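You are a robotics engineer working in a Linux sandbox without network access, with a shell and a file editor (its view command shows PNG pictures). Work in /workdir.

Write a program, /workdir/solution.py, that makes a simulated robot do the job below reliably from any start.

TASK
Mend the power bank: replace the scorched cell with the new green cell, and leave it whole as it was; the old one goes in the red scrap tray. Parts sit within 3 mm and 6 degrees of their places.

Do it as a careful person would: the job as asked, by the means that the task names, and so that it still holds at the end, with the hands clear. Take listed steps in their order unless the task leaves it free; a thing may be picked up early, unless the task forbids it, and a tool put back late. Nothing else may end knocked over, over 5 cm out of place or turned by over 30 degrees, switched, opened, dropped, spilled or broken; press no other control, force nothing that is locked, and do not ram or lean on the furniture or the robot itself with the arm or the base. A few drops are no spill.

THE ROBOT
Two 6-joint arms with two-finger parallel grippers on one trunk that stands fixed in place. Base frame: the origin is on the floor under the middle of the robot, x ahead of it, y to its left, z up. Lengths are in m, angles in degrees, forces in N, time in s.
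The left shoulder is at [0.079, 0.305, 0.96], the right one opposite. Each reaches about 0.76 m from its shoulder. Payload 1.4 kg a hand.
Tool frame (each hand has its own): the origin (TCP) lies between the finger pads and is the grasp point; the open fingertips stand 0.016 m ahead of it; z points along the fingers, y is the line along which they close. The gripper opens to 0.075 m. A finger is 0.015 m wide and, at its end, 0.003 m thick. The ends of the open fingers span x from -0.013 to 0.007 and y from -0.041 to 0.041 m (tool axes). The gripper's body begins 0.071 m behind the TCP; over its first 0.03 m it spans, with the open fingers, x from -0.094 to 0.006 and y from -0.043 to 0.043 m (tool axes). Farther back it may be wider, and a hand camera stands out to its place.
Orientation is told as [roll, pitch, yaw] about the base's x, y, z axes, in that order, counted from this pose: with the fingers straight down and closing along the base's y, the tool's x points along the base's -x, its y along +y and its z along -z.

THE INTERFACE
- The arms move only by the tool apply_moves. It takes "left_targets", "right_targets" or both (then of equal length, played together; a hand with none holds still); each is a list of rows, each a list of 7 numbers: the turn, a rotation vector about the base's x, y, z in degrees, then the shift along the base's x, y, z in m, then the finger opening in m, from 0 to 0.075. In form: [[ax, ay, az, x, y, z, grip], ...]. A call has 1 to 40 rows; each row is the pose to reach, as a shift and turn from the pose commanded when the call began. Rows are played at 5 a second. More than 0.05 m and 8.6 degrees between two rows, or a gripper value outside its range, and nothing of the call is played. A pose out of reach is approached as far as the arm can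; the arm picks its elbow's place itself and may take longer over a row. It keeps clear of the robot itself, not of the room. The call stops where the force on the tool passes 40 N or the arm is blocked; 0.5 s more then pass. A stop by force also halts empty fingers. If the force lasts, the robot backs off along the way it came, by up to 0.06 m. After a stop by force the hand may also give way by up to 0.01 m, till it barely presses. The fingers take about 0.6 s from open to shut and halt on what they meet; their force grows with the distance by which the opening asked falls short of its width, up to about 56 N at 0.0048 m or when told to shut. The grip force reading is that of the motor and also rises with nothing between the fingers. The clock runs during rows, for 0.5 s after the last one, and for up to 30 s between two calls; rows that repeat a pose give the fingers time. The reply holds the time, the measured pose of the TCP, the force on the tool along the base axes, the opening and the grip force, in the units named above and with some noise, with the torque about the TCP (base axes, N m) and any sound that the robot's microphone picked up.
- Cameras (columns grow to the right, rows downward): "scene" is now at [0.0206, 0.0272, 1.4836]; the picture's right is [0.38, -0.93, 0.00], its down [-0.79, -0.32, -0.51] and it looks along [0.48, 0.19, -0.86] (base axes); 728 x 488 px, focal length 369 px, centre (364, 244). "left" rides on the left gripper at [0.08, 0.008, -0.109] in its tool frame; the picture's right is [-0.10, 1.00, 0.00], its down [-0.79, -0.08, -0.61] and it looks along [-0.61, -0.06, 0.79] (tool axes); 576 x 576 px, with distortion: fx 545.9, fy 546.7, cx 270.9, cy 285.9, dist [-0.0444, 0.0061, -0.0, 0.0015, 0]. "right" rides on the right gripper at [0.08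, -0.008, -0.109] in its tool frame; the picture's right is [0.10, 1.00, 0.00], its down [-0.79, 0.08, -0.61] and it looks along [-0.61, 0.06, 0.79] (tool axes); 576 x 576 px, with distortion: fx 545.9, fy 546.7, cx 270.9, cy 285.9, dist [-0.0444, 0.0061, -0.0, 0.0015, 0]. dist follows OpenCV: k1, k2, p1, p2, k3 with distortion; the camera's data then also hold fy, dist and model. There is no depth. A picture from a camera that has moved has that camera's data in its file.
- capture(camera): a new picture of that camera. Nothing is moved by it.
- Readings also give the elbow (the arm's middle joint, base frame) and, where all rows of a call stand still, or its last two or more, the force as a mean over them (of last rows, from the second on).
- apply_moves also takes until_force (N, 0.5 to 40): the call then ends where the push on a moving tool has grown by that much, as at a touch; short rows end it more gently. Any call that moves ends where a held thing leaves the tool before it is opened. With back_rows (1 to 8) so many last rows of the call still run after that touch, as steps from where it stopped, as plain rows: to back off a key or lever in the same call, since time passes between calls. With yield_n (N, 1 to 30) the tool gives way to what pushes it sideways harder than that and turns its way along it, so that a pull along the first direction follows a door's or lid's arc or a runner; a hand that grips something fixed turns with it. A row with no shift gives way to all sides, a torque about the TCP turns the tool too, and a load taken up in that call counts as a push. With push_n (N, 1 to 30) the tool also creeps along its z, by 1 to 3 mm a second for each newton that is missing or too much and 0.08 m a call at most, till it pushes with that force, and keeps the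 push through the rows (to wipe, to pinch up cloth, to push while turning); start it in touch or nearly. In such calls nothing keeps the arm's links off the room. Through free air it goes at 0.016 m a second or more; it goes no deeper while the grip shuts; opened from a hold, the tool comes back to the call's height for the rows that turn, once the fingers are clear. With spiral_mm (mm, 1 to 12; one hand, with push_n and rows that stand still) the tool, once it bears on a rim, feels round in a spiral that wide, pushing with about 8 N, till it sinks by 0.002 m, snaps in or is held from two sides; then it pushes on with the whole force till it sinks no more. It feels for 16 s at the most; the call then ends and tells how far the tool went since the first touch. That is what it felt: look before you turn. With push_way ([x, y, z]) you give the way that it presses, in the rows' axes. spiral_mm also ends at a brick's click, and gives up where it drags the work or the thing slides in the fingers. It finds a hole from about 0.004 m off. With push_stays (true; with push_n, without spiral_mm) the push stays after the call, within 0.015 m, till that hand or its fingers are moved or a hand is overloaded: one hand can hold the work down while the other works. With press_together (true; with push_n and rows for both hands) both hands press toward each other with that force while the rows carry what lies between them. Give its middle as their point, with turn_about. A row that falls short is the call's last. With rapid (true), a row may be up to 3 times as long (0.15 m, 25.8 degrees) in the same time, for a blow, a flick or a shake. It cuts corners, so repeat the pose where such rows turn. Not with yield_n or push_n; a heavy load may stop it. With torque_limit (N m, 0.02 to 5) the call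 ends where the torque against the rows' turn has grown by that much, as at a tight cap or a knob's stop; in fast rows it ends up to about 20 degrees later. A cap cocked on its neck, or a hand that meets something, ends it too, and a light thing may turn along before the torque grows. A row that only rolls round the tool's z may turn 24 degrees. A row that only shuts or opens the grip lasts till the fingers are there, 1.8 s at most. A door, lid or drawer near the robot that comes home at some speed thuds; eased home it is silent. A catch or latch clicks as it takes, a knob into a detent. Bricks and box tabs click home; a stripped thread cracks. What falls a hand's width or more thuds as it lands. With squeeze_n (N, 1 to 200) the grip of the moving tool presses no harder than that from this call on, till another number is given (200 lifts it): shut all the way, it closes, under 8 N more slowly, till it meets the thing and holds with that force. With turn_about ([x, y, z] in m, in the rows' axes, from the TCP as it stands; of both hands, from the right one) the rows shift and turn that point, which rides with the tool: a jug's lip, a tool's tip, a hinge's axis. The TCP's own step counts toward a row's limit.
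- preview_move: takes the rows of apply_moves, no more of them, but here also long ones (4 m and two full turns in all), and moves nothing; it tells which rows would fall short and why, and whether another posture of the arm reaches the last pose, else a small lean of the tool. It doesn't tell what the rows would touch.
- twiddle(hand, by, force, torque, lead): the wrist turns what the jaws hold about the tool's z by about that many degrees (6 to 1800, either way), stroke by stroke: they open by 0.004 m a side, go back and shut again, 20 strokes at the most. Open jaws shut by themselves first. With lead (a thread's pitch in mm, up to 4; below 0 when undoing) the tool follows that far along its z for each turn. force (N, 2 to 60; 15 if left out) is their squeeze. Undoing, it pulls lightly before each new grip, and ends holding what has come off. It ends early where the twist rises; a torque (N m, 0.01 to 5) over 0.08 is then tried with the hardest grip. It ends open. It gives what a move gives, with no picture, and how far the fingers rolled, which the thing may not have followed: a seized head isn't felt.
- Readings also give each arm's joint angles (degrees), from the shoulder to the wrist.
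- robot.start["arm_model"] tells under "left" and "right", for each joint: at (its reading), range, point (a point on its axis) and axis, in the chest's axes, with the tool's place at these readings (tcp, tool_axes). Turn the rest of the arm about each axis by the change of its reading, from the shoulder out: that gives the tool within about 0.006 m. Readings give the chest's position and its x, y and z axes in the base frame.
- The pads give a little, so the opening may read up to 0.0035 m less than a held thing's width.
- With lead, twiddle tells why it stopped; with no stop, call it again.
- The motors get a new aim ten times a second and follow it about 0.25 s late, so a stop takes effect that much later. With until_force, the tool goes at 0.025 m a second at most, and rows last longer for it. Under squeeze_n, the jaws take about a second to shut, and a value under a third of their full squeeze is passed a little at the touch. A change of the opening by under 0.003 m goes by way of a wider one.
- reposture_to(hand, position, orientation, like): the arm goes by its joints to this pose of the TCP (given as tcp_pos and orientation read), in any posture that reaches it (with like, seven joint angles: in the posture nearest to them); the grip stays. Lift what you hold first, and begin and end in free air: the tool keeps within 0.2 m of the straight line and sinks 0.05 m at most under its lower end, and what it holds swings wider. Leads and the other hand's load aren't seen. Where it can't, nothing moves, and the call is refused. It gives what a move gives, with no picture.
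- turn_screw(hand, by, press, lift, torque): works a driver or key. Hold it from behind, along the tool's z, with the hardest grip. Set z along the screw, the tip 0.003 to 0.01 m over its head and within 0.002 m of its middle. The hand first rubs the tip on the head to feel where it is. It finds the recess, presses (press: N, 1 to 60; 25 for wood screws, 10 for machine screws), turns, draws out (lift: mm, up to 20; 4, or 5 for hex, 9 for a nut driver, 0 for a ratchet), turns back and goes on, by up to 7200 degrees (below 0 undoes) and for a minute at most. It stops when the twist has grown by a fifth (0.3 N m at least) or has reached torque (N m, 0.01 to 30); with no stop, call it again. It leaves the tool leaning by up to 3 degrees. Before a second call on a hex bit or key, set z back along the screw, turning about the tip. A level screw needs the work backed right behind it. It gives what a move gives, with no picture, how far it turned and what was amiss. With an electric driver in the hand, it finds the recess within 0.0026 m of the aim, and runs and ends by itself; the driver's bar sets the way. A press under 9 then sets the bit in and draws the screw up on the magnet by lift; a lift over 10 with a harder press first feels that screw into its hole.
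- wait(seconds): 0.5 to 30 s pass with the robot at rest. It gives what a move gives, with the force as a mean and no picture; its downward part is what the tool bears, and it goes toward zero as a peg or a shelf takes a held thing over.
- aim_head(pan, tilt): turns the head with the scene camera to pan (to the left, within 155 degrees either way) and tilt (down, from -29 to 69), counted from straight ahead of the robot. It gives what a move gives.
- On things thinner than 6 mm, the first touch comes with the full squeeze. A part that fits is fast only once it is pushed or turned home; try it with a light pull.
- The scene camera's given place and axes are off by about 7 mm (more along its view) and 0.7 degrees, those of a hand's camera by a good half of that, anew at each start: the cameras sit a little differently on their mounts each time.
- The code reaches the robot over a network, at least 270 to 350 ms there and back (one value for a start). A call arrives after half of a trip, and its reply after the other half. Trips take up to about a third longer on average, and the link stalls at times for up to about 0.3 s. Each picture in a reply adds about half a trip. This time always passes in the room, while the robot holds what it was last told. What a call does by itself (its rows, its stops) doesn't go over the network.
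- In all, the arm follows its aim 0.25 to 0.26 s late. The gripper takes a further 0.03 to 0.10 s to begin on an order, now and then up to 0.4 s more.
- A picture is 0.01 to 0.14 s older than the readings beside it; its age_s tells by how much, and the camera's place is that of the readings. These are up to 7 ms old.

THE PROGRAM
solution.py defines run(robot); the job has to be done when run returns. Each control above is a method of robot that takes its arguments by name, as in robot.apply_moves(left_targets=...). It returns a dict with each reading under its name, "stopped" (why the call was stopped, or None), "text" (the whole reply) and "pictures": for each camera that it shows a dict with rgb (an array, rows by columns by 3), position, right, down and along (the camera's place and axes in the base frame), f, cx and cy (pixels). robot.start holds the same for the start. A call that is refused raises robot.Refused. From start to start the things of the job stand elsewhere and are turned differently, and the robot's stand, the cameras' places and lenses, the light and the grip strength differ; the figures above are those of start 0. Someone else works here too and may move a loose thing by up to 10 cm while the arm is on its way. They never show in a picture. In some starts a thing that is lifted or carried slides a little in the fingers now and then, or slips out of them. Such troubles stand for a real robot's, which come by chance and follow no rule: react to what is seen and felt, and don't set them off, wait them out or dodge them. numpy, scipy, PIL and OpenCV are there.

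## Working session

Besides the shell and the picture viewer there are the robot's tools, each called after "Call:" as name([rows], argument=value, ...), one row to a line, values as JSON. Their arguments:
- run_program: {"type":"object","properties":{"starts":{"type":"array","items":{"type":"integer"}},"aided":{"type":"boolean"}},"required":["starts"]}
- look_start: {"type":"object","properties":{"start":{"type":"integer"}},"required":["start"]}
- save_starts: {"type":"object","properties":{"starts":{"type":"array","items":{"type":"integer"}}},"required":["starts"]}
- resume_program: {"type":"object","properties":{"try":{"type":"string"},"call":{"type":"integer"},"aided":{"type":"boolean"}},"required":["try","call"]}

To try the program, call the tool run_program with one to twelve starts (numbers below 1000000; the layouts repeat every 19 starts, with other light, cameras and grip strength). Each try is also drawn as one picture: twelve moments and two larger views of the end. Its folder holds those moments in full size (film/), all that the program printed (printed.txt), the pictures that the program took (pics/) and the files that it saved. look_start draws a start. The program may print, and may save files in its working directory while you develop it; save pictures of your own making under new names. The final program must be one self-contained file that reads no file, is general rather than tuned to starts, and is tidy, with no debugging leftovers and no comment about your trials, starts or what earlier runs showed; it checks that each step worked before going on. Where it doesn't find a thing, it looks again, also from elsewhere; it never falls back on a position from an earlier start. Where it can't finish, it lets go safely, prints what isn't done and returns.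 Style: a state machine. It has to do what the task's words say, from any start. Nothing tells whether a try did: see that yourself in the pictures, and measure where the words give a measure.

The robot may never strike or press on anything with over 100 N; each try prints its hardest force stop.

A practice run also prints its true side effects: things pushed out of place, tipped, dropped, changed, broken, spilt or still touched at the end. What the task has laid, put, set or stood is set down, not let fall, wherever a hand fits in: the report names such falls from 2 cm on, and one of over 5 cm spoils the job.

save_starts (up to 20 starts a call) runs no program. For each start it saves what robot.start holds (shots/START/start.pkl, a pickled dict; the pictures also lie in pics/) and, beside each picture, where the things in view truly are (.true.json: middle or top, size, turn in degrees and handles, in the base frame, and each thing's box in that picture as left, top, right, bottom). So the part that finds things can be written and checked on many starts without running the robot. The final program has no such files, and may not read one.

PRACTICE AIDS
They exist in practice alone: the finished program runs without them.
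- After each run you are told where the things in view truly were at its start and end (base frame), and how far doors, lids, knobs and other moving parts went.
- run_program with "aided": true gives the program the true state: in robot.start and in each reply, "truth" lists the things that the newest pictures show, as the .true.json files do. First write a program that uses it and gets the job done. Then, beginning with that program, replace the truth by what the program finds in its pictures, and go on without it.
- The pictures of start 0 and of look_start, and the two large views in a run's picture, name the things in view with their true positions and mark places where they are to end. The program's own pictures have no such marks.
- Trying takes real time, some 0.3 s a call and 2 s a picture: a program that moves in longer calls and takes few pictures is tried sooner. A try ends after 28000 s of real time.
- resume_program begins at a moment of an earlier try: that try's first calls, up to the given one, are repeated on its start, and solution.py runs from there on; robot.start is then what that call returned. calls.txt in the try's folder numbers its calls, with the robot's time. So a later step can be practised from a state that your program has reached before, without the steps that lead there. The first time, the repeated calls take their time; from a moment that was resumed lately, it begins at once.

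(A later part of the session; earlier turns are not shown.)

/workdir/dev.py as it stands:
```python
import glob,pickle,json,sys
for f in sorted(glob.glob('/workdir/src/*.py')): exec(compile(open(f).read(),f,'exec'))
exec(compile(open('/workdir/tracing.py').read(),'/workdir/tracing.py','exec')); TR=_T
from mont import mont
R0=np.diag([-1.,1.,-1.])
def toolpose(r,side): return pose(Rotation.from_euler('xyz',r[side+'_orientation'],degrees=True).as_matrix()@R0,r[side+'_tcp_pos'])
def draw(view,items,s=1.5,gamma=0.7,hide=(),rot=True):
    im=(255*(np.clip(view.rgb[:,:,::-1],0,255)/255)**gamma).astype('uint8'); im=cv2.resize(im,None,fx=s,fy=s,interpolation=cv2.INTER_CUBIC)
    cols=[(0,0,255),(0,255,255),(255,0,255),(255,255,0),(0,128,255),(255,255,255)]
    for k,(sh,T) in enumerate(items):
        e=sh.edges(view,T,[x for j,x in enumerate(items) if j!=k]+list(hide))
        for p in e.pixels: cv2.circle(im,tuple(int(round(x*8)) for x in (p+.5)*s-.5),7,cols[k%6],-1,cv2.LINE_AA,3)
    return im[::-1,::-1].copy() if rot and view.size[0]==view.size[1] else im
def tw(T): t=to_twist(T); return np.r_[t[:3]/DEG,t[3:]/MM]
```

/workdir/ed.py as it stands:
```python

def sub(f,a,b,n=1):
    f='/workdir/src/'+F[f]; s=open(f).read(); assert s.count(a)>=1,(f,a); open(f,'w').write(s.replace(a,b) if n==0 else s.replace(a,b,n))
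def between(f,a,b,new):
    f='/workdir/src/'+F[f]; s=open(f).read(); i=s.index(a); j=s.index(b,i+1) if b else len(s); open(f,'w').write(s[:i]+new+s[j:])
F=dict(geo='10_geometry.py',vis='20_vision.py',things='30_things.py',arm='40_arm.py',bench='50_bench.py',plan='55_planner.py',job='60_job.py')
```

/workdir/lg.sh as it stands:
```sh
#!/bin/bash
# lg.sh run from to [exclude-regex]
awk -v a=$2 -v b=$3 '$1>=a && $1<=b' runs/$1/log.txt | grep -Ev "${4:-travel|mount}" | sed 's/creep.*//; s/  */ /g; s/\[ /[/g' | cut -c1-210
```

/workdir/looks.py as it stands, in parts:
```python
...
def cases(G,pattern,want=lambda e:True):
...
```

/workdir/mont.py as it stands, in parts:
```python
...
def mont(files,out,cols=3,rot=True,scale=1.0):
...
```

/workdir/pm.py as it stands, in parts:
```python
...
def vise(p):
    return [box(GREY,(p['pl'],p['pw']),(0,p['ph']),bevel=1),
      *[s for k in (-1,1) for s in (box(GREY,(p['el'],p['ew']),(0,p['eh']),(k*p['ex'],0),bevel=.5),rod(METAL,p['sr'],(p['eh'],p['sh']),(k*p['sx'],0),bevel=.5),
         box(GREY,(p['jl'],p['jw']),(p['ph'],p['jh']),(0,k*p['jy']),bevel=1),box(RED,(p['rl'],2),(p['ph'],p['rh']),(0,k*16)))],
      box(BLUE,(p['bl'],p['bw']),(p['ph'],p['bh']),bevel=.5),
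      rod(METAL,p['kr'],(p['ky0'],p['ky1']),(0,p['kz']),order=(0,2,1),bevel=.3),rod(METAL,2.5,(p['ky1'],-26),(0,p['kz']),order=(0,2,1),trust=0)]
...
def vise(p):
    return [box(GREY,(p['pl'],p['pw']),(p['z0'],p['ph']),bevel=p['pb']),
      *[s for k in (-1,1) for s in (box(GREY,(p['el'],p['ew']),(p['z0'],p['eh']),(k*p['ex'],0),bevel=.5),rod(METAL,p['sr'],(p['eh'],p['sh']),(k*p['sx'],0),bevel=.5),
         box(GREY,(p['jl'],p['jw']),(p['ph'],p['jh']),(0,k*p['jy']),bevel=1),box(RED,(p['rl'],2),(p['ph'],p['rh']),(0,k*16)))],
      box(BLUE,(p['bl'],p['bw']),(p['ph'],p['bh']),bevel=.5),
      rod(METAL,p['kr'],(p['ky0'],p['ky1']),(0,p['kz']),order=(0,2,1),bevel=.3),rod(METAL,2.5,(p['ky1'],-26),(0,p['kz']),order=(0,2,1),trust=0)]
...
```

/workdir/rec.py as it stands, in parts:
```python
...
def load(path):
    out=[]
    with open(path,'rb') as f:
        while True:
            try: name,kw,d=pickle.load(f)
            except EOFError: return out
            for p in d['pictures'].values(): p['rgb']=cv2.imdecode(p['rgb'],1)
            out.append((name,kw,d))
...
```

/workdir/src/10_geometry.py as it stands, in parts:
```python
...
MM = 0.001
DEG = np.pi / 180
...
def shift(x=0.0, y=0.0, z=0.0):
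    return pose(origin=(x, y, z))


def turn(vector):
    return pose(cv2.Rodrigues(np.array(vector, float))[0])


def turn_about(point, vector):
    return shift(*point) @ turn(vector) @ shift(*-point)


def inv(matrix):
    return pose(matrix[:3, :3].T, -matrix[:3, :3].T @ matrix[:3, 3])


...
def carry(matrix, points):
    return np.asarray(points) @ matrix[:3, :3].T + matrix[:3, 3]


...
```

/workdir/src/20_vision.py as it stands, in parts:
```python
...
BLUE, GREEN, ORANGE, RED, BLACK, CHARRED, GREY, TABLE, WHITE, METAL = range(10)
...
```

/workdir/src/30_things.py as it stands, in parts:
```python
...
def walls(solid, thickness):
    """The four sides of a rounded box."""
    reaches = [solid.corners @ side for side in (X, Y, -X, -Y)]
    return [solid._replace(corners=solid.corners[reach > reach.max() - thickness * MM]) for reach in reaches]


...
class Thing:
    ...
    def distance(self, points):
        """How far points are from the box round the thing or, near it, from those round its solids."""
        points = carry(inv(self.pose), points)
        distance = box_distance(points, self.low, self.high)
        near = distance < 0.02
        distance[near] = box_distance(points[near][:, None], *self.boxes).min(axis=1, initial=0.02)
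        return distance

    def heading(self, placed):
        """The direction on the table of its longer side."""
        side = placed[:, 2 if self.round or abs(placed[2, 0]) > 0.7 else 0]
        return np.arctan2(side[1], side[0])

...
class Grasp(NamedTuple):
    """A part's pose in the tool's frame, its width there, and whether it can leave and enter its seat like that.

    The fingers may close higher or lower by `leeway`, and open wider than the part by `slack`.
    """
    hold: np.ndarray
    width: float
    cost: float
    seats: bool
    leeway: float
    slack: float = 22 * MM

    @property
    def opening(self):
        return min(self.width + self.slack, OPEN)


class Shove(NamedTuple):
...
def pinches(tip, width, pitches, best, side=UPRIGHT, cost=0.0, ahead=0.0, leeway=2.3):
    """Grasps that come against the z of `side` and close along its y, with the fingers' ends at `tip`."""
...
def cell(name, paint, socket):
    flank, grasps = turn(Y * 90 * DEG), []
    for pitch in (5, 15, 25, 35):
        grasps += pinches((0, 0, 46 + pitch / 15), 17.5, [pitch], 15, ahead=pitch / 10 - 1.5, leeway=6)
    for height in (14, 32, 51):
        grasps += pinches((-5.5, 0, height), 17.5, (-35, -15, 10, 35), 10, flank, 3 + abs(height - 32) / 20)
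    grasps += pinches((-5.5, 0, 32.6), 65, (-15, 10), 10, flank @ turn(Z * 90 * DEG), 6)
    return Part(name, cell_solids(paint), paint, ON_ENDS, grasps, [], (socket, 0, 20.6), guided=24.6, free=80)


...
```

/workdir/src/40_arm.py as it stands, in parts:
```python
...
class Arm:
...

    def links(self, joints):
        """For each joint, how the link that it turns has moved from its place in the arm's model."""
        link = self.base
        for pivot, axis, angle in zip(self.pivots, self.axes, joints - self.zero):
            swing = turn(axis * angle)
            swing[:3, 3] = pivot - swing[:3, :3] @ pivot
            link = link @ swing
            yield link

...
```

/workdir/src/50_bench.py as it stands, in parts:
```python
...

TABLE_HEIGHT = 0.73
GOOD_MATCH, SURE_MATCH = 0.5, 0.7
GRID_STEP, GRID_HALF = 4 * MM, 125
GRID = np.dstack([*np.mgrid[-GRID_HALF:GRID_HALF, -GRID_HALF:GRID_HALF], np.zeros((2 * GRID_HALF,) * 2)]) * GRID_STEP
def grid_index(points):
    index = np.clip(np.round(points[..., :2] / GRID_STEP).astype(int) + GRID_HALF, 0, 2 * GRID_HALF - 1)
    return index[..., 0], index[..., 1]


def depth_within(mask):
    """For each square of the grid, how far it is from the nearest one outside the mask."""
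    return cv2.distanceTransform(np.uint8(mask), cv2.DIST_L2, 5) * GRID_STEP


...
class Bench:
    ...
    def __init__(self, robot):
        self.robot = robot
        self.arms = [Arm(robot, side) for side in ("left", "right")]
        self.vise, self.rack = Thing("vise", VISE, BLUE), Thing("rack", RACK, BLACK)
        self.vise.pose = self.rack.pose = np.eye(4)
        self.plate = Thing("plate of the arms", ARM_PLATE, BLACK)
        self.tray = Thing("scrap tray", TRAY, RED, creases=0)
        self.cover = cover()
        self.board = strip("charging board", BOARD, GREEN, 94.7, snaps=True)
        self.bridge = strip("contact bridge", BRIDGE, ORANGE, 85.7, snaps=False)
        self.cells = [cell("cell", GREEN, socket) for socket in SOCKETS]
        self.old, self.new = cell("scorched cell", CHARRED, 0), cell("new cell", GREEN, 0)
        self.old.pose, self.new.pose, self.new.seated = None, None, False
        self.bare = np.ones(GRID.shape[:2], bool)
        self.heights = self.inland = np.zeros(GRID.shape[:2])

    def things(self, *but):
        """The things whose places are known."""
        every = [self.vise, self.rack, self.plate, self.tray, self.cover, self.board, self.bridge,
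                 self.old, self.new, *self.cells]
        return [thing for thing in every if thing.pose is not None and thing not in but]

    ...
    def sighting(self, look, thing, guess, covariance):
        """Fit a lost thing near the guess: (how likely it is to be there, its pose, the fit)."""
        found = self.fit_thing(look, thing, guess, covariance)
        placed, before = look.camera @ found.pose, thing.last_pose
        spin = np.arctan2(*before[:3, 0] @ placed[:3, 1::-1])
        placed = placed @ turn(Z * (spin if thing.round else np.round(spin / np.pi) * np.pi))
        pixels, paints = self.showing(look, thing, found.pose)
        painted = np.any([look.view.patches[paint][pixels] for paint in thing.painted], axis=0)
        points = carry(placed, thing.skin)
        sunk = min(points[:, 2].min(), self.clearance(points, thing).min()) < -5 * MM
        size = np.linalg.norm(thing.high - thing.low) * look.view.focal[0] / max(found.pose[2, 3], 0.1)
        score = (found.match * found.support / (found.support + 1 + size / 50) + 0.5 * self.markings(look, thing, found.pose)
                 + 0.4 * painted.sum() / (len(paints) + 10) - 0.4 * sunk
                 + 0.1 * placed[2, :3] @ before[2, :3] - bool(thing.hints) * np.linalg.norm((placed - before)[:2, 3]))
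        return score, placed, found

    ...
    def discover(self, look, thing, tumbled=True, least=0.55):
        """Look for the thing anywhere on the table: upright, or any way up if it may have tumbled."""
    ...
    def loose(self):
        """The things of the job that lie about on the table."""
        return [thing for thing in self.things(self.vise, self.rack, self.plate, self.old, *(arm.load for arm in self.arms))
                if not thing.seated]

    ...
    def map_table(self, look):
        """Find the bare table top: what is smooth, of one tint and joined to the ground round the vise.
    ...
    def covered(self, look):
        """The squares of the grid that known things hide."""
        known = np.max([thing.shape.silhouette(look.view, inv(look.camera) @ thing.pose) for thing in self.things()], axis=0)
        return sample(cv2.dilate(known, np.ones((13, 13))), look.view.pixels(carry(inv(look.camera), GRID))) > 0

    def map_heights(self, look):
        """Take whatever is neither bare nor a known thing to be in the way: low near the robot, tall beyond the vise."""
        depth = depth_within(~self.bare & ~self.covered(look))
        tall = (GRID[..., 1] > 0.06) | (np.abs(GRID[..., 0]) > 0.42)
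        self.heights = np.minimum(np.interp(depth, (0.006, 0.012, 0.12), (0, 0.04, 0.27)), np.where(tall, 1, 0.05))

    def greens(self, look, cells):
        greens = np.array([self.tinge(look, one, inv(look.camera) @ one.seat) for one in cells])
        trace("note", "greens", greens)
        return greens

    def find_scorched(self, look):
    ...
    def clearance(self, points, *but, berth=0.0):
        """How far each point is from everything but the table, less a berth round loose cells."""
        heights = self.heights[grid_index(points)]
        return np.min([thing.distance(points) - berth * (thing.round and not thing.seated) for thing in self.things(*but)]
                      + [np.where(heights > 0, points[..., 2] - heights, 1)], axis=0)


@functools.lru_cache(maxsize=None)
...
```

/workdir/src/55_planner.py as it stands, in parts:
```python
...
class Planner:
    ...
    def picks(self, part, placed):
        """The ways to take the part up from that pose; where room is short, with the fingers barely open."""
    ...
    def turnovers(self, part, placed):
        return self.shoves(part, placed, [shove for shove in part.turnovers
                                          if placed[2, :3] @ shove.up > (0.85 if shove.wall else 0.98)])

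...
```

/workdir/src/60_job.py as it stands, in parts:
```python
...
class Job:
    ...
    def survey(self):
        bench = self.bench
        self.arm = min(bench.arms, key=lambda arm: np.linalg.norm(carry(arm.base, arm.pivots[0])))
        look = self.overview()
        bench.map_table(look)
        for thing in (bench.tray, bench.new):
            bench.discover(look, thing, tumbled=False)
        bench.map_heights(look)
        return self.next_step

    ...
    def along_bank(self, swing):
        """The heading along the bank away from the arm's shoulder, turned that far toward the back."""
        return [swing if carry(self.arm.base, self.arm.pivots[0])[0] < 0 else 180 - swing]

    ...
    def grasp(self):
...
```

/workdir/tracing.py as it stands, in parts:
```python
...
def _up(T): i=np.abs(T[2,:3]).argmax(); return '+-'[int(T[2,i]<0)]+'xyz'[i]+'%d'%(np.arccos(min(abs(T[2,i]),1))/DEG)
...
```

View /workdir/runs/023_start69/film.png

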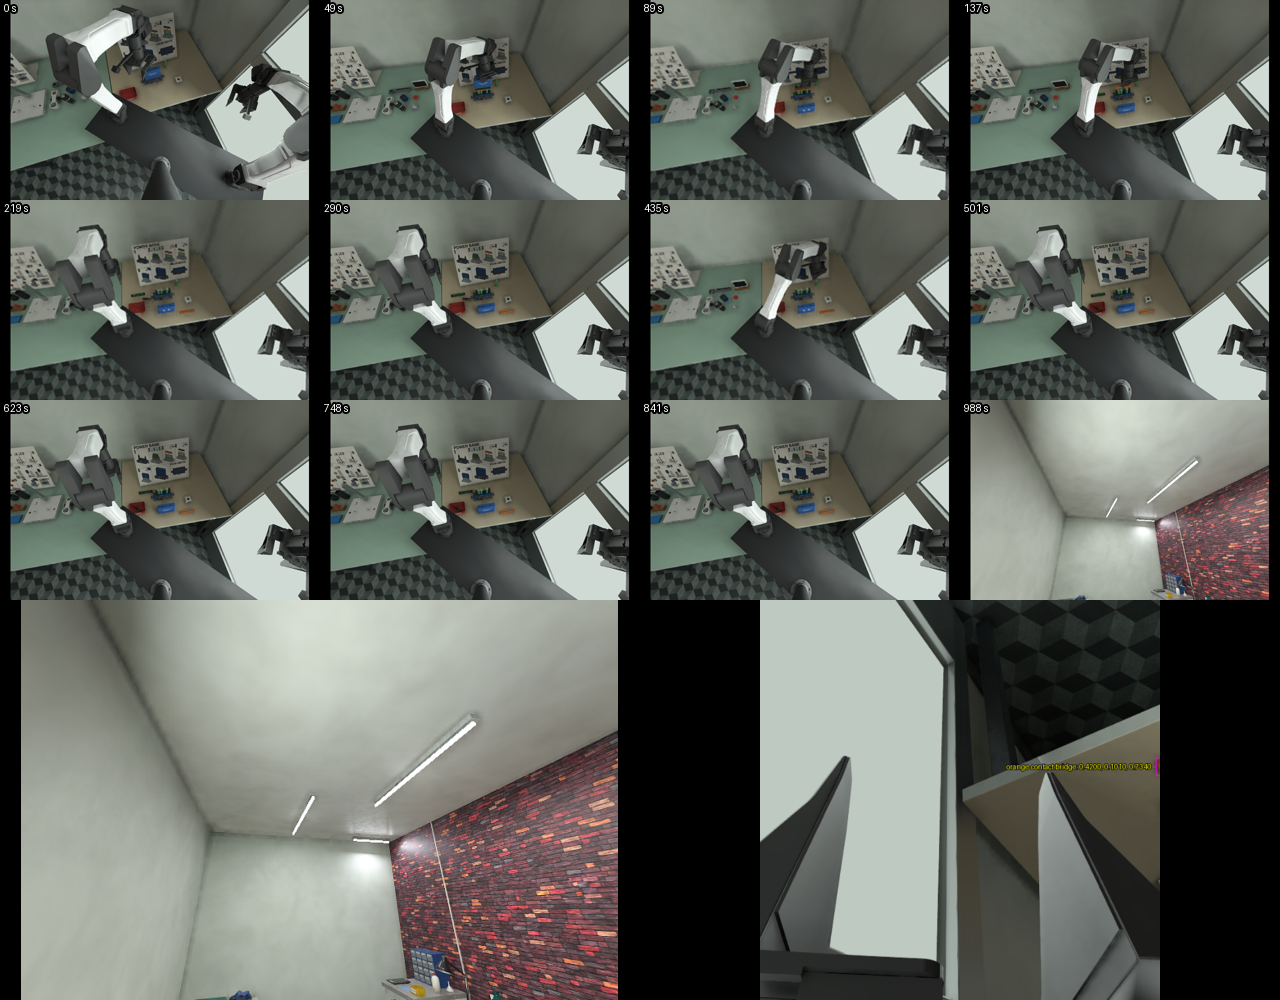

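```bash
cd /workdir; ./lg.sh 023_start71 17 30 "mount|measure|next_step" | cut -c1-170; echo; ./lg.sh 023_start60 120 135 "mount|measure|next_step|vise" | cut -c1-170; echo;  ./lg.sh 023_start62 166 187 "mount|measure|next_step|vise|sightings" | cut -c1-200
```

```text
 17 vise 0.83 287 corr [0.22 0.02 0.06 0.56 0.78 -0.08] 
 17 sightings new cell TRUE [104. -202. 33.] yaw 207.0 tilt 0
 17 travel right 0.04 [16.06 16.06 58.25]
 18 mv r 13 t 57.5 [128.9 -46.4 103.2] F [1.7, 1.1, 0.3] gap 75.0 0.1 
 19 vise 0.79 286 corr [0.11 0.12 -0.12 -0.9 -0.39 0.41] 
 19 sightings new cell TRUE [104. -202. 33.] yaw 207.0 tilt 0
 19 travel right 0.09 [57.53 16.65 18.89]
 20 mv r 22 t 64.5 [-56.6 -64.1 65.1] F [-0.5, -0.2, 0.4] gap 75.0 0.0 
 21 vise 0.73 205 corr [0. -0.34 0.03 -0.42 -1.35 0.12] 
 21 sightings new cell TRUE [104. -202. 33.] yaw 207.0 tilt 0
 21 travel right 0.12 [20. 14.5 40.27]
 22 mv r 22 t 71.3 [126.5 68.5 99.4] F [2.1, 0.1, 0.3] gap 75.0 0.0 
 23 vise 0.74 165 corr [0.01 0.01 -0.12 0.27 -0.29 0.58] 
 23 sightings new cell TRUE [104. -202. 33.] yaw 207.0 tilt 0
 23 travel right 0.03 [38.59 14.38 14.38]
 24 mv r 12 t 75.8 [10. 96.7 82.2] F [2.2, 0.0, 0.1] gap 75.0 0.0 
 25 vise 0.68 105 corr [-0.1 0.1 0.18 -0.42 -0.75 -0.52] 
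 25 sightings new cell TRUE [104. -202. 33.] yaw 207.0 tilt 0
 25 travel right 4.61 [12.78 -3.47 35.02]
 25 TROUBLE there is no clear way for the right arm
 25 == recover cover on the table cpu 13
 25 == search cover on the table cpu 13
 25 travel right 0.04 [12.78 12.78 70.05]
 26 mv r 30 t 85.4 [334.1 -205.3 280.3] F [1.1, -0.7, 0.3] gap 75.0 0.1 
 28 head vise 0.81 57.85
 28 sightings new cell | +z0 s0.70 m0.78 [103. -205. 33.] TRUE [104. -202. 33.] yaw 207.0 tilt 0
 28 travel right 0.09 [69.97 14.61 14.61]
 29 mv r 19 t 93.7 [98.9 -240.2 124.2] F [0.2, 1.3, 0.3] gap 75.0 0.0 
 30 vise 0.77 86 corr [0.42 -0.12 -0.09 0.73 0.49 -0.51] 
 30 sightings new cell | +z0 s1.02 m0.88 [104. -202. 33.] | +z0 s1.02 m0.88 [104. -202. 33.] TRUE [104. -202. 33.] yaw 207.0 tilt 0
 30 == choose cover on the table cpu 18
 30 plan cover 2.68 right tool z [-0.42 0. -0.91] at [7.46 -0. 67.02] goal +z0 [0. 0. 0. -28. -128. 0.]
 30 == approach cover on the table cpu 19
 30 travel right 0.09 [14.61 14.61 27.89]

 120 mv l 26 t 313.1 [-74.1 1.6 182.8] F [-1.1, 0.5, 0.4] gap 74.9 0.1 
 121 travel left 0.0 [68.43 48.88 48.88]
 122 mv l 12 t 317.6 [-35.8 -20.2 168.4] F [-1.6, 0.6, -0.8] gap 74.9 0.1 
 123 travel left 0.0 [49.77 43.63 43.63]
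 124 mv l 13 t 322.3 [-51.7 7.9 160.5] F [-0.1, -0.6, 0.2] gap 74.9 0.0 
 125 == choose scorched cell in the scrap tray cpu 63
 125 plan scorched cell 23.03 left tool z [0.17 -0.04 -0.98] at [11.28 3.68 32.6 ] goal +x0 [116. -21. 116. -232. -66. 13.]
 125 == approach scorched cell in the scrap tray cpu 66
 125 travel left 0.0 [44.35 20. 33.7 ]
 126 mv l 16 t 331.3 [-163.5 -110. 70.9] F [0.9, -0.4, 0.2] gap 74.9 0.1 
 128 mv l 7 t 334.6 [-148.9 -115.1 38.8] F [-1.1, 0.9, 5.6] gap 74.9 0.0 
 129 mv l 3 t 336.0 [-148.9 -114.8 38.6] F [-1.7, 1.0, 7.5] gap 74.9 0.0 
 130 mv l 3 t 337.5 [-148.7 -114.5 38.4] F [-4.2, 1.0, 11.7] gap 74.6 0.0 
 130 TROUBLE something holds the left arm back
 130 == recover scorched cell in the scrap tray cpu 67
 130 == choose scorched cell in the scrap tray cpu 67
 130 plan scorched cell 28.99 right tool z [0.1 0.57 -0.82] at [11.03 0. 60.71] goal +x0 [127. -0. 127. -234. -78. 13.]
 130 travel left 1.51 [-1.79 -1.79 67.07]
 131 mv l 25 t 351.0 [-371.3 -204.4 266.4] F [-0.1, -0.6, 0.1] gap 74.9 0.0 
 131 == approach scorched cell in the scrap tray cpu 75
 131 travel right 13.85 [69.24 -3.82 0.93]
 131 TROUBLE there is no clear way for the right arm
 131 == recover scorched cell in the scrap tray cpu 78
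 131 == choose scorched cell in the scrap tray cpu 78
 131 plan scorched cell 29.52 left tool z [0.17 -0.03 -0.98] at [11.28 3.68 32.6 ] goal +x0 [116. -21. 116. -232. -66. 13.]
 131 == approach scorched cell in the scrap tray cpu 84
 131 travel left 0.0 [50.12 30.05 30.72]
 132 mv l 25 t 366.6 [-164.8 -114.7 64.8] F [-0.2, 0.5, 0.7] gap 74.9 0.0 
 133 sightings scorched cell | +x0 s1.16 m0.94 [28. -170. 11.] | +x0 s1.11 m0.99 [28. -170. 10.] TRUE [-132. -117. 9.] yaw -11.0 tilt 90
 134 mv l 5 t 371.8 [-186.7 -109.4 106.4] F [0.3, 0.8, 0.2] gap 74.9 0.1 
 134 TROUBLE the scorched cell is not where it was
 134 == recover scorched cell in the scrap tray cpu 87
 134 == search scorched cell in the scrap tray cpu 87
 134 travel left 0.0 [65.84 43.65 67.07]
 135 mv l 25 t 377.9 [-375.3 -200.7 279.9] F [-0.9, 0.4, -0.8] gap 74.9 0.1 

 166 mv r 39 t 404.2 [314.2 -99.6 83.2] F [2.9, 3.2, 1.3] gap 40.0 0.0 
 168 mv r 7 t 407.2 [316.2 -94.1 47.6] F [0.2, 4.6, 4.8] gap 40.0 0.0 
 169 mv r 3 t 408.6 [315.5 -96.4 42.9] F [0.2, 5.6, 5.3] gap 40.0 0.2 
 170 mv r 3 t 410.1 [314.9 -97.7 40.3] F [-0.2, 6.1, 6.7] gap 40.0 0.0 
 171 mv r 2 t 411.3 [314. -99.2 39. ] F [-0.8, 7.4, 6.5] gap 40.0 0.0 
 172 mv r 2 t 412.6 [314. -99.4 38.6] F [-0.3, 7.1, 7.1] gap 40.0 0.0 
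 173 mv r 2 t 413.8 [313.7 -99.2 38.5] F [-1.2, 9.2, 6.5] gap 40.0 0.1 
 175 == recover new cell in the power bank cpu 126
 175 == choose new cell in the power bank cpu 126
 175 plan new cell 30.88 right tool z [-0.49 0.29 -0.82] at [11.38 0. 59.07] goal +z0 [0. 0. 0. -184. -188. 0.]
 175 == approach new cell in the power bank cpu 127
 175 travel right 0.58 [3.72 3.72 37.19]
 176 mv r 8 t 421.0 [303.1 -120.6 61.3] F [3.1, 5.7, -4.4] gap 40.0 0.0 
 178 mv r 6 t 423.9 [322.6 -88.6 56.3] F [0.2, 4.6, 4.6] gap 40.0 0.1 
 179 mv r 4 t 425.5 [320.1 -92.3 48.1] F [-0.5, 6.4, 6.1] gap 40.0 0.1 
 180 mv r 3 t 426.9 [319.5 -93.7 45.8] F [-1.5, 6.9, 5.9] gap 40.0 0.1 
 180 TROUBLE something holds the right arm back
 180 == recover new cell in the power bank cpu 129
 180 == choose new cell in the power bank cpu 129
 180 plan new cell 31.62 right tool z [-0.49 0.29 -0.82] at [11.38 0. 59.07] goal +z0 [0. 0. 0. -184. -188. 0.]
 180 == approach new cell in the power bank cpu 131
 180 travel right 0.99 [0.69 0.69 37.19]
 181 mv r 7 t 431.9 [298.8 -128.6 52.8] F [4.8, 9.0, -4.1] gap 40.0 0.0 
 183 mv r 6 t 434.7 [316.3 -97.6 47.8] F [0.3, 11.0, 4.1] gap 40.0 0.0 
 184 mv r 3 t 436.1 [318.3 -96.8 46.8] F [0.2, 12.8, 4.7] gap 40.0 0.1 
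 185 == recover new cell in the power bank cpu 132
 185 == choose new cell in the power bank cpu 132
 185 plan new cell 34.4 right tool z [-0.49 0.29 -0.82] at [11.38 0. 40.07] goal +z0 [0. 0. 0. -184. -188. 0.]
 185 == approach new cell in the power bank cpu 134
 185 travel right 0.44 [4.83 4.83 35.94]
 186 mv r 7 t 442.9 [313.4 -103. 77.2] F [-0.3, 1.1, -1.5] gap 40.0 0.1 
```

```bash
cd /workdir; grep -h "TROUBLE the right" runs/023_start62/log.txt | cut -c1-250; grep -h "vise" runs/023_start62/log.txt | awk '$1>=165 && $1<=185' | sed 's/.*creep//' ; cat mont.py | head -20; ls runs/023_start62/pics | awk -F_ '$1>=160 && $1<=190' | grep png | tr '\n' ' '; ls runs/023_start62/film; ls runs/023_start62/f01[5-8]*
```

```text
 175    TROUBLE the right arm was stopped in row 2 (right hand): the arm was blocked (forearm on something outside); the commanded pose is now the measured one
 185    TROUBLE the right arm was stopped in row 3 (right hand): the arm was blocked (forearm on something outside); the commanded pose is now the measured one
 [-1.21 -0.41  0.47] q [-12.  22. 115.  42.  76. -91.]
 [ 0.11 -1.52  0.54] q [-31.  28. 127.  27.  57.  82.]
 [ 0.25 -1.33  0.31] q [-31.  36. 129.  15.  56.  85.]
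 [ 0.05 -1.31  0.26] q [-32.  31. 129.  26.  57.  82.]
 [-0.14 -1.48  0.31] q [-32.  33. 129.  27.  57.  82.]
import sys,cv2,numpy as np,glob,os
def mont(files,out,cols=3,rot=True,scale=1.0):
    ims=[]
    for f in files:
        im=cv2.imread(f) if isinstance(f,str) else f
        if rot and im.shape[0]==576 and im.shape[1]==576: im=im[::-1,::-1].copy()
        if scale!=1: im=cv2.resize(im,None,fx=scale,fy=scale,interpolation=cv2.INTER_CUBIC if scale>1 else cv2.INTER_AREA)
        if isinstance(f,str): cv2.putText(im,os.path.basename(f)[:-4],(5,18),0,0.55,(0,255,255),1)
        ims.append(im)
    h=max(i.shape[0] for i in ims); w=max(i.shape[1] for i in ims)
    rows=(len(ims)+cols-1)//cols
    M=np.zeros((rows*h,cols*w,3),np.uint8)
    for k,im in enumerate(ims):
        M[(k//cols)*h:(k//cols)*h+im.shape[0],(k%cols)*w:(k%cols)*w+im.shape[1]]=im
    cv2.imwrite(out,M)
if __name__=='__main__':
    mont([f for f in sys.argv[4:] if os.path.exists(f)],sys.argv[1],int(sys.argv[2]),True,float(sys.argv[3]))
161_scene.png 163_right.png 166_right.png 168_right.png 176_right.png 178_scene.png 180_right.png 00_0s.png
01_33s.png
02_55s.png
03_95s.png
04_137s.png
05_175s.png
06_246s.png
07_292s.png
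08_404s.png
09_532s.png
10_581s.png
11_641s.png
runs/023_start62/f0151.jpg
runs/023_start62/f0163.jpg
runs/023_start62/f0165.jpg
runs/023_start62/f0167.jpg
runs/023_start62/f0174.jpg
runs/023_start62/f0177.jpg
runs/023_start62/f0182.jpg
runs/023_start62/f0187.jpg
```

```bash
cd /workdir; python mont.py v/a.png 3 0.8 runs/023_start62/film/08_404s.png runs/023_start62/pics/163_right.png runs/023_start62/pics/166_right.png; python - <<'E'
import pickle
from rec import load
L=load('/workdir/runs/023_start62/rec.pkl')
for n in (166,168,173,175):
    d=L[n][2]; print(n,d['right_tcp_pos'],d['right_elbow'],d['right_joint angles'])
print(L[0][2]['arm_model']['right'])
E
```

```text
166 [0.377, -0.3441, 0.8105] [0.1811, -0.3741, 1.1941] [-31.5, 27.6, 0.0, 126.7, 26.7, 56.6, 82.1]
168 [0.3825, -0.345, 0.775] [0.2029, -0.3871, 1.1791] [-31.3, 33.9, 0.0, 129.1, 15.1, 56.1, 85.1]
173 [0.3771, -0.3433, 0.7656] [0.2079, -0.3912, 1.1739] [-31.6, 35.7, 0.0, 129.1, 15.0, 56.1, 85.2]
175 [0.3778, -0.3396, 0.7658] [0.209, -0.389, 1.1751] [-30.8, 35.6, 0.0, 129.4, 14.6, 56.2, 85.3]
{'at': [26.85, 8.55, 0.0, 90.83, 80.69, 89.69, 26.66], 'range': [[-148.0, 173.0], [-88.0, 118.0], [0.0, 0.0], [2.0, 175.0], [-88.0, 88.0], [2.0, 178.0], [-118.0, 118.0]], 'point': [[0.06, -0.3, -0.0409], [0.0778, -0.2909, 0.0], [0.0778, -0.2909, 0.0], [0.1129, -0.2732, 0.2611], [0.3372, -0.1596, 0.2803], [0.3724, -0.1418, 0.2063], [0.337, -0.1595, 0.171]], 'axis': [[0.0, 0.0, 1.0], [-0.4517, 0.8922, 0.0], [0.0, 0.0, 0.0], [-0.4517, 0.8922, 0.0], [-0.4517, 0.8922, 0.0], [-0.8922, -0.4517, 0.0013], [-0.0036, 0.0043, -1.0]], 'slides': [False, False, False, False, False, False, False], 'tcp': [0.2926, -0.1591, 0.0402], 'tool_axes': [[-1.0, -0.0033, 0.0036], [-0.0033, 1.0, 0.0043], [-0.0036, 0.0043, -1.0]]}
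```

View /workdir/v/a.png

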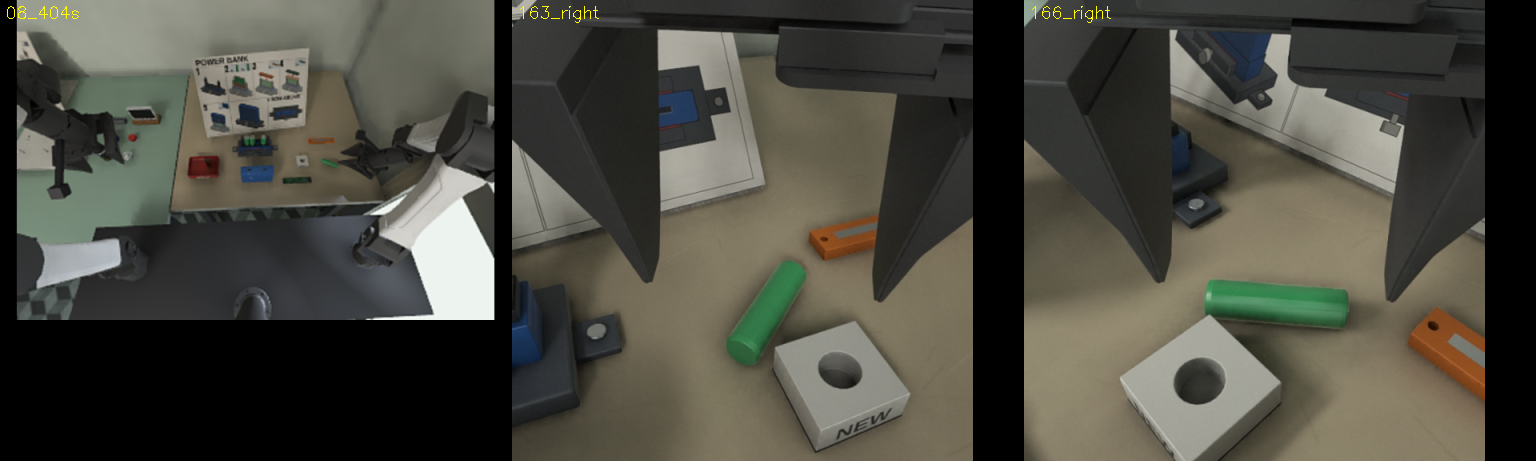

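```bash
cd /workdir; export OMP_NUM_THREADS=1 OPENBLAS_NUM_THREADS=1; cat > p.py <<'E'
from ed import *
sub('things','''    grasps += pinches((-5.5, 0, 32.6), 65, (-15, 10), 10, flank @ turn(Z * 90 * DEG), 6)''','''    grasps += pinches((-5.5, 0, 32.6), 65, (-35, -15, 10, 35), 10, flank @ turn(Z * 90 * DEG), 6)''')
sub('bench','''        self.heights = self.inland = np.zeros(GRID.shape[:2])
''','''        self.heights = self.inland = np.zeros(GRID.shape[:2])
        self.walls = (-np.inf, np.inf)
''')
sub('bench','''        """Take whatever is neither bare nor a known thing to be in the way: low near the robot, tall beyond the vise."""
        depth = depth_within(~self.bare & ~self.covered(look))
        tall = (GRID[..., 1] > 0.06) | (np.abs(GRID[..., 0]) > 0.42)
        self.heights = np.minimum(np.interp(depth, (0.006, 0.012, 0.12), (0, 0.04, 0.27)), np.where(tall, 1, 0.05))
''','''        """Take whatever is neither bare nor a known thing to be in the way: low near the robot, tall beyond the vise.

        A wall may stand wherever the table and the room of the shoulders end.
        """
        depth = depth_within(~self.bare & ~self.covered(look))
        self.heights = np.interp(depth, (0.006, 0.012, 0.018, 0.12), (0, 0.035, RIM_HEIGHT, 0.27))
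        self.heights = np.minimum(self.heights, np.where(GRID[..., 1] > 0.06, 1, 0.05))
        free = [*GRID[self.bare, 0], *(arm.shoulder[0] + side for arm in self.arms for side in (-0.18, 0.18))]
        self.walls = min(free), max(free)
''')
sub('bench','''        heights = self.heights[grid_index(points)]
        return np.min([thing.distance(points) - berth * (thing.round and not thing.seated) for thing in self.things(*but)]
                      + [np.where(heights > 0, points[..., 2] - heights, 1)], axis=0)
''','''        heights = self.heights[grid_index(points)]
        above = np.maximum(points[..., 2] - heights, np.select([heights == 0, heights < RIM_HEIGHT], [1, 2 * MM], -1))
        return np.min([thing.distance(points) - berth * (thing.round and not thing.seated) for thing in self.things(*but)]
                      + [above, points[..., 0] - self.walls[0], self.walls[1] - points[..., 0]], axis=0)
''')
sub('bench','''        """How far each point is from everything but the table, less a berth round loose cells."""''','''        """How far each point is from everything but the table, less a berth round loose cells.

        The rim of something unknown may be just its shadow, so it counts as very near but not as touched.
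        """''')
sub('bench','''TABLE_HEIGHT = 0.73
''','''TABLE_HEIGHT = 0.73
RIM_HEIGHT = 0.045
''')
sub('bench','''        points = carry(placed, thing.skin)
        sunk =''','''        points = carry(placed, [*thing.skin, thing.middle])
        sunk =''')
sub('bench','''        spin = np.arctan2(*before''','''        if thing.hue == CHARRED and placed[:, 2] @ before[:, 2] < 0:
            placed = placed @ turn_about(thing.middle, X * np.pi)
        spin = np.arctan2(*before''')
sub('bench','''- 0.4 * sunk''','''- 0.6 * sunk''')
sub('arm','''    def links(self, joints):''','''    @property
    def shoulder(self):
        return carry(self.base, self.pivots[0])

    def links(self, joints):''')
sub('job','np.linalg.norm(carry(arm.base, arm.pivots[0]))','np.linalg.norm(arm.shoulder)')
sub('job','carry(self.arm.base, self.arm.pivots[0])[0]','self.arm.shoulder[0]')
E
PYTHONPATH=. python p.py
cat > t20.py <<'E'
from dev import *
import dev,looks,time
from dev import _up
dev.trace=lambda *a:None
def survey_maps(run):
    for b,look,t,e in looks.cases(vars(dev),run,lambda e:e['state']=='survey' and e['name']=='new cell'):
        b.map_table(look); b.discover(look,t,tumbled=False); b.map_heights(look); return b.bare,b.inland,b.heights,b.walls
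def states(ids):
    for i in ids:
        r,s,n=i.split('/'); run=f'{r}_start{s}'; M=survey_maps(run)
        for b,look,t,e in looks.cases(vars(dev),run,lambda e:e['id']==i and e['kind']=='sightings'):
            b.bare,b.inland,b.heights,b.walls=M
            yield b,look,t,e
if __name__=='__main__':
  for b,look,t,e in states(sys.argv[1:]):
    b.discover(look,t); P=Planner(b); t0=time.time()
    ease=lambda: min(((round(p.cost,1),p.arm.side,round(p.grasp.opening/MM)) for p in P.turnovers(t,t.pose)+P.picks(t,t.pose)),default=None)
    print(e['id'],t.name,_up(t.pose),(carry(t.pose,t.middle)/MM).round(),'hd',round(t.heading(t.pose)/DEG),'true',e['true'] and (e['true'][0]/MM).round(),'walls',np.round(b.walls,2),ease(),round(time.time()-t0))
    for o in b.loose():
        if o is not t and o.distance(carry(t.pose,t.middle)[None])[0]<.12:
            p,o.pose=o.pose,None; print('    without',o.name,ease()); o.pose=p
E
grep -h "noplan\|neither" runs/023_start{57,58,59,71,86}/log.txt runs/020_start62/log.txt | grep TROUBLE | awk '{print $1}' | tr '\n' ' '; python t20.py 023/57/152 023/58/113 023/59/162 023/71/125 023/86/135 020/62/108 023/60/102
```

```text
152 157 162 113 118 123 162 167 172 125 130 135 135 140 145 108 113 118 023/57/152 new cell -y3 [  18. -141.    9.] hd 175 true [  18. -142.    9.] walls [-0.49  0.46] (np.float64(15.1), 'left', 40) 1
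    without cover (4.5, 'left', 40)
    without contact bridge (np.float64(15.1), 'left', 40)
023/58/113 scorched cell -y0 [ -27. -125.    8.] hd 61 true [ -27. -127.    9.] walls [-0.51  0.47] None 1
    without scrap tray (np.float64(13.4), 'left', 75)
    without cover (np.float64(6.6), 'left', 40)
023/59/162 new cell +y33 [ 25. 154.  15.] hd -174 true [ 27. 160.   9.] walls [-0.48  0.46] None 1
023/71/125 scorched cell -y2 [-106.  110.    9.] hd -17 true [-106.  109.    9.] walls [-0.52  0.46] (np.float64(20.4), 'left', 75) 1
023/86/135 new cell +y1 [-33. 152.   9.] hd 170 true [-34. 153.   9.] walls [-0.53  0.46] None 0
    without charging board None
020/62/108 contact bridge +z0 [144.  82.   3.] hd 10 true [142.  81.   4.] walls [-0.5   0.46] None 1
    without new cell NoneTraceback (most recent call last):
  File "/workdir/t20.py", line 18, in <module>
    print(e['id'],t.name,_up(t.pose),(carry(t.pose,t.middle)/MM).round(),'hd',round(t.heading(t.pose)/DEG),'true',e['true'] and (e['true'][0]/MM).round(),'walls',np.round(b.walls,2),ease(),round(time.time()-t0))
                         ~~~^^^^^^^^
  File "/workdir/tracing.py", line 9, in _up
    def _up(T): i=np.abs(T[2,:3]).argmax(); return '+-'[int(T[2,i]<0)]+'xyz'[i]+'%d'%(np.arccos(min(abs(T[2,i]),1))/DEG)
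                         ~^^^^^^
TypeError: 'NoneType' object is not subscriptable
```

```bash
cd /workdir; export OMP_NUM_THREADS=1 OPENBLAS_NUM_THREADS=1; cat > t21.py <<'E'
from t20 import *
ims=[]
for b,look,t,e in states(sys.argv[1:]):
    b.discover(look,t)
    H=b.heights; im=cv2.applyColorMap(np.uint8(np.clip(H/.27,0,1)*255),cv2.COLORMAP_JET); im[H==0]=(200,200,200); im[(H==0)&~b.bare]=(120,120,120)
    for o in b.things(b.plate): im[grid_index(carry(o.pose,o.skin))]=(0,160,0) if o is t else (0,0,0)
    ims+=[cv2.resize(im.transpose(1,0,2)[::-1][40:190,50:200],(450,450),interpolation=0),cv2.resize(np.uint8(look.view.rgb[::-1,::-1,::-1]),(450,450))]
mont(ims[::2]+ims[1::2],'v/a.png',len(ims)//2)
E
python t21.py 023/59/162 023/86/135 020/62/108; python - <<'E'
from rec import load
import pickle
d=pickle.load(open('/workdir/runs/023_start59/rec.pkl','rb'))[2]
print([t for t in d['truth'] if 'leaf' in t['name']])
E
```

```text
[{'name': 'power bank leaflet', 'centre': [0.584, 0.496, 0.863], 'size': [0.42, 0.193, 0.265], 'yaw': -53.0, 'tilt': 0, 'foot_top_z': [0.73, 0.995]}]
```

View /workdir/v/a.png

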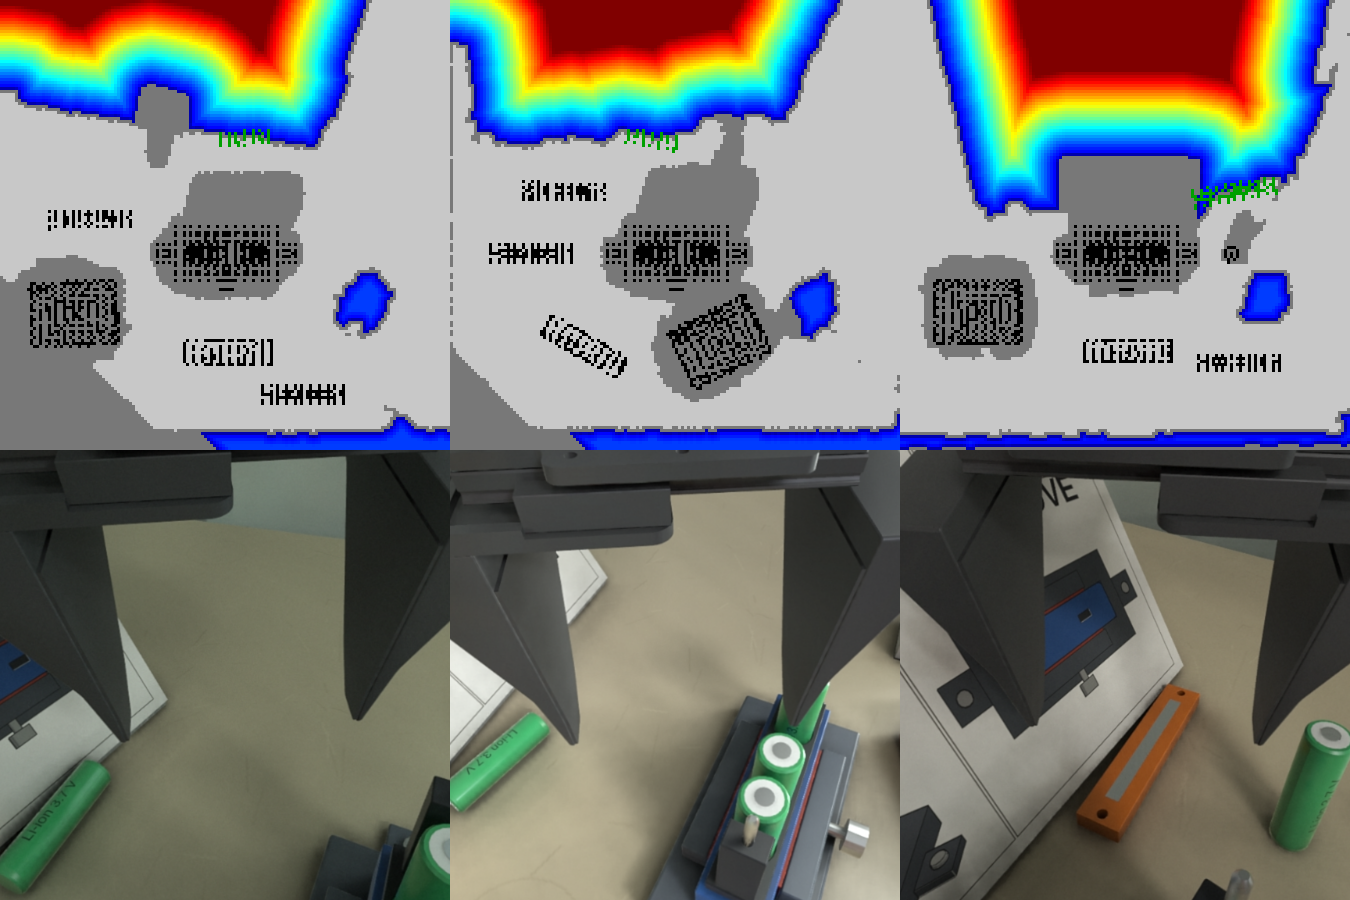

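```bash
cd /workdir; export OMP_NUM_THREADS=1 OPENBLAS_NUM_THREADS=1; cat > t22.py <<'E'
from t20 import *
def leaflet(run):
    T={}
    with open(f'runs/{run}/rec.pkl','rb') as f:
        for i in range(60):
            for t in pickle.load(f)[2].get('truth') or []:
                if 'centre' in t: T.setdefault(t['name'],t)
    c,l=T['blue cover'],T.get('power bank leaflet')
    return l and inv(shift(*c['centre'][:2],.73)@turn(Z*c['yaw']*DEG))@shift(*l['centre'][:2],.73)@turn(Z*l['yaw']*DEG)@shift(0,-.193/2)
if __name__=='__main__':
  for run in sorted(glob.glob('runs/022*')+glob.glob('runs/023*')):
    run=run[5:]; L=leaflet(run)
    if L is None: continue
    bare,inland,H,walls=survey_maps(run); out=[]
    for lev in (.001,.08):
      for x in (-.19,-.12,-.06,0,.06,.12,.19):
        ys=np.arange(-.03,.15,.001); h=H[grid_index(carry(L,np.c_[0*ys+x,ys,0*ys]))]; out.append(ys[np.argmax(h>lev)]/MM-lev/MM*.51)
    print(run[9:],int(run[9:])%19,(L[:2,3]/MM).round(),np.round(out).astype(int))
E
python t22.py
```

```text
110 15 [ -1. 187.] [-24 -23 -24  -5 -11  -8 -15 -71 -34 -36 -17 -18 -20 -19]
111 16 [  7. 200.] [ -5 -18   2 -15  -7  -7 -15 -71 -26 -10 -14 -15 -15 -16]
112 17 [11. 92.] [-20 -20  39  42  45 -24 -16  51 -32  27  30  33  16 -20]
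114 0 [-36. 139.] [ -2 -20 -19  10  15  17 -21  -3 -12 -27  -2   4   5 -17]
115 1 [ 54. 183.] [-16 -19 -24  -5  -7 -16 -19 -71 -30 -35 -17 -18 -28 -16]
116 2 [-81. 189.] [-18 -16 -20  41 -19 -19 -17 -25 -24  13  29  -2 -14 -21]
117 3 [109. 122.] [ 48  56  34 -26 -18 -19 -15 -71  45  24  -3 -31 -33 -24]
118 4 [125. 131.] [ 60  36  19 -18  -1  -9 -12 -71  30   9 -29 -15 -19 -18]
129 15 [ -1. 187.] [-24  -2 -16 -19 -11 -20 -21 -15 -14 -28 -17 -22 -32 -19]
132 18 [-73. 181.] [-15 -19 -19 -16  -1 -21 -17 -15 -30 -31 -24 -12 -33 -29]
148 15 [ -1. 187.] [-12 -15 -12  -5   1  -8 -11 -71 -26 -24 -13 -10 -20 -19]
167 15 [ -1. 187.] [-16 -19 -14  -5  -3  -8  -3 -71 -30 -20 -17 -14 -20 -15]
57 0 [-36. 139.] [ -2 -20 -19  -2   3   9 -13  43 -32 -19 -14  -8  -3 -17]
58 1 [ 54. 183.] [-16 -15 -12 -17  -7   4  -7  37 -26 -24 -29 -18  -8 -11]
59 2 [-81. 189.] [-14 -16 -16  29 -19 -15 -17 -16 -28  -3  17 -31 -26 -12]
60 3 [109. 122.] [ 48  47  30 -18 -14 -15 -15 -71  41  19 -11 -29 -29 -21]
62 5 [12. 84.] [-15 -14  52  46  39 -15 -14  -2  22  40  34  28 -27 -18]
65 8 [ 38. 184.] [ -4 -24 -26  -3  -4 -26 -17 -15 -36 -33 -14 -16 -28 -17]
69 12 [ 48. 138.] [-20  -1  11   7   3  27 -22 -24  -1  -1  -5  15  15 -22]
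71 14 [ 50. 162.] [-19 -14 -19 -20 -22 -19  -6 -71 -25 -31 -32 -29 -31 -18]
72 15 [ -1. 187.] [-16 -23 -16 -13   1 -16   1 -71 -34 -20 -17 -10 -24 -11]
86 10 [-58. 179.] [ -4 -17 -21 -17 -22  -2 -15  84 -29 -33 -29 -33 -14 -18]
87 11 [-75. 159.] [-15 -13 -11 -17 -15 -18 -12 -15 -25 -23 -29 -27 -26 -19]
94 18 [-73. 181.] [-11 -15 -11 -16 -17  -1  -1 -23 -10 -15 -28 -29 -13 -13]
```

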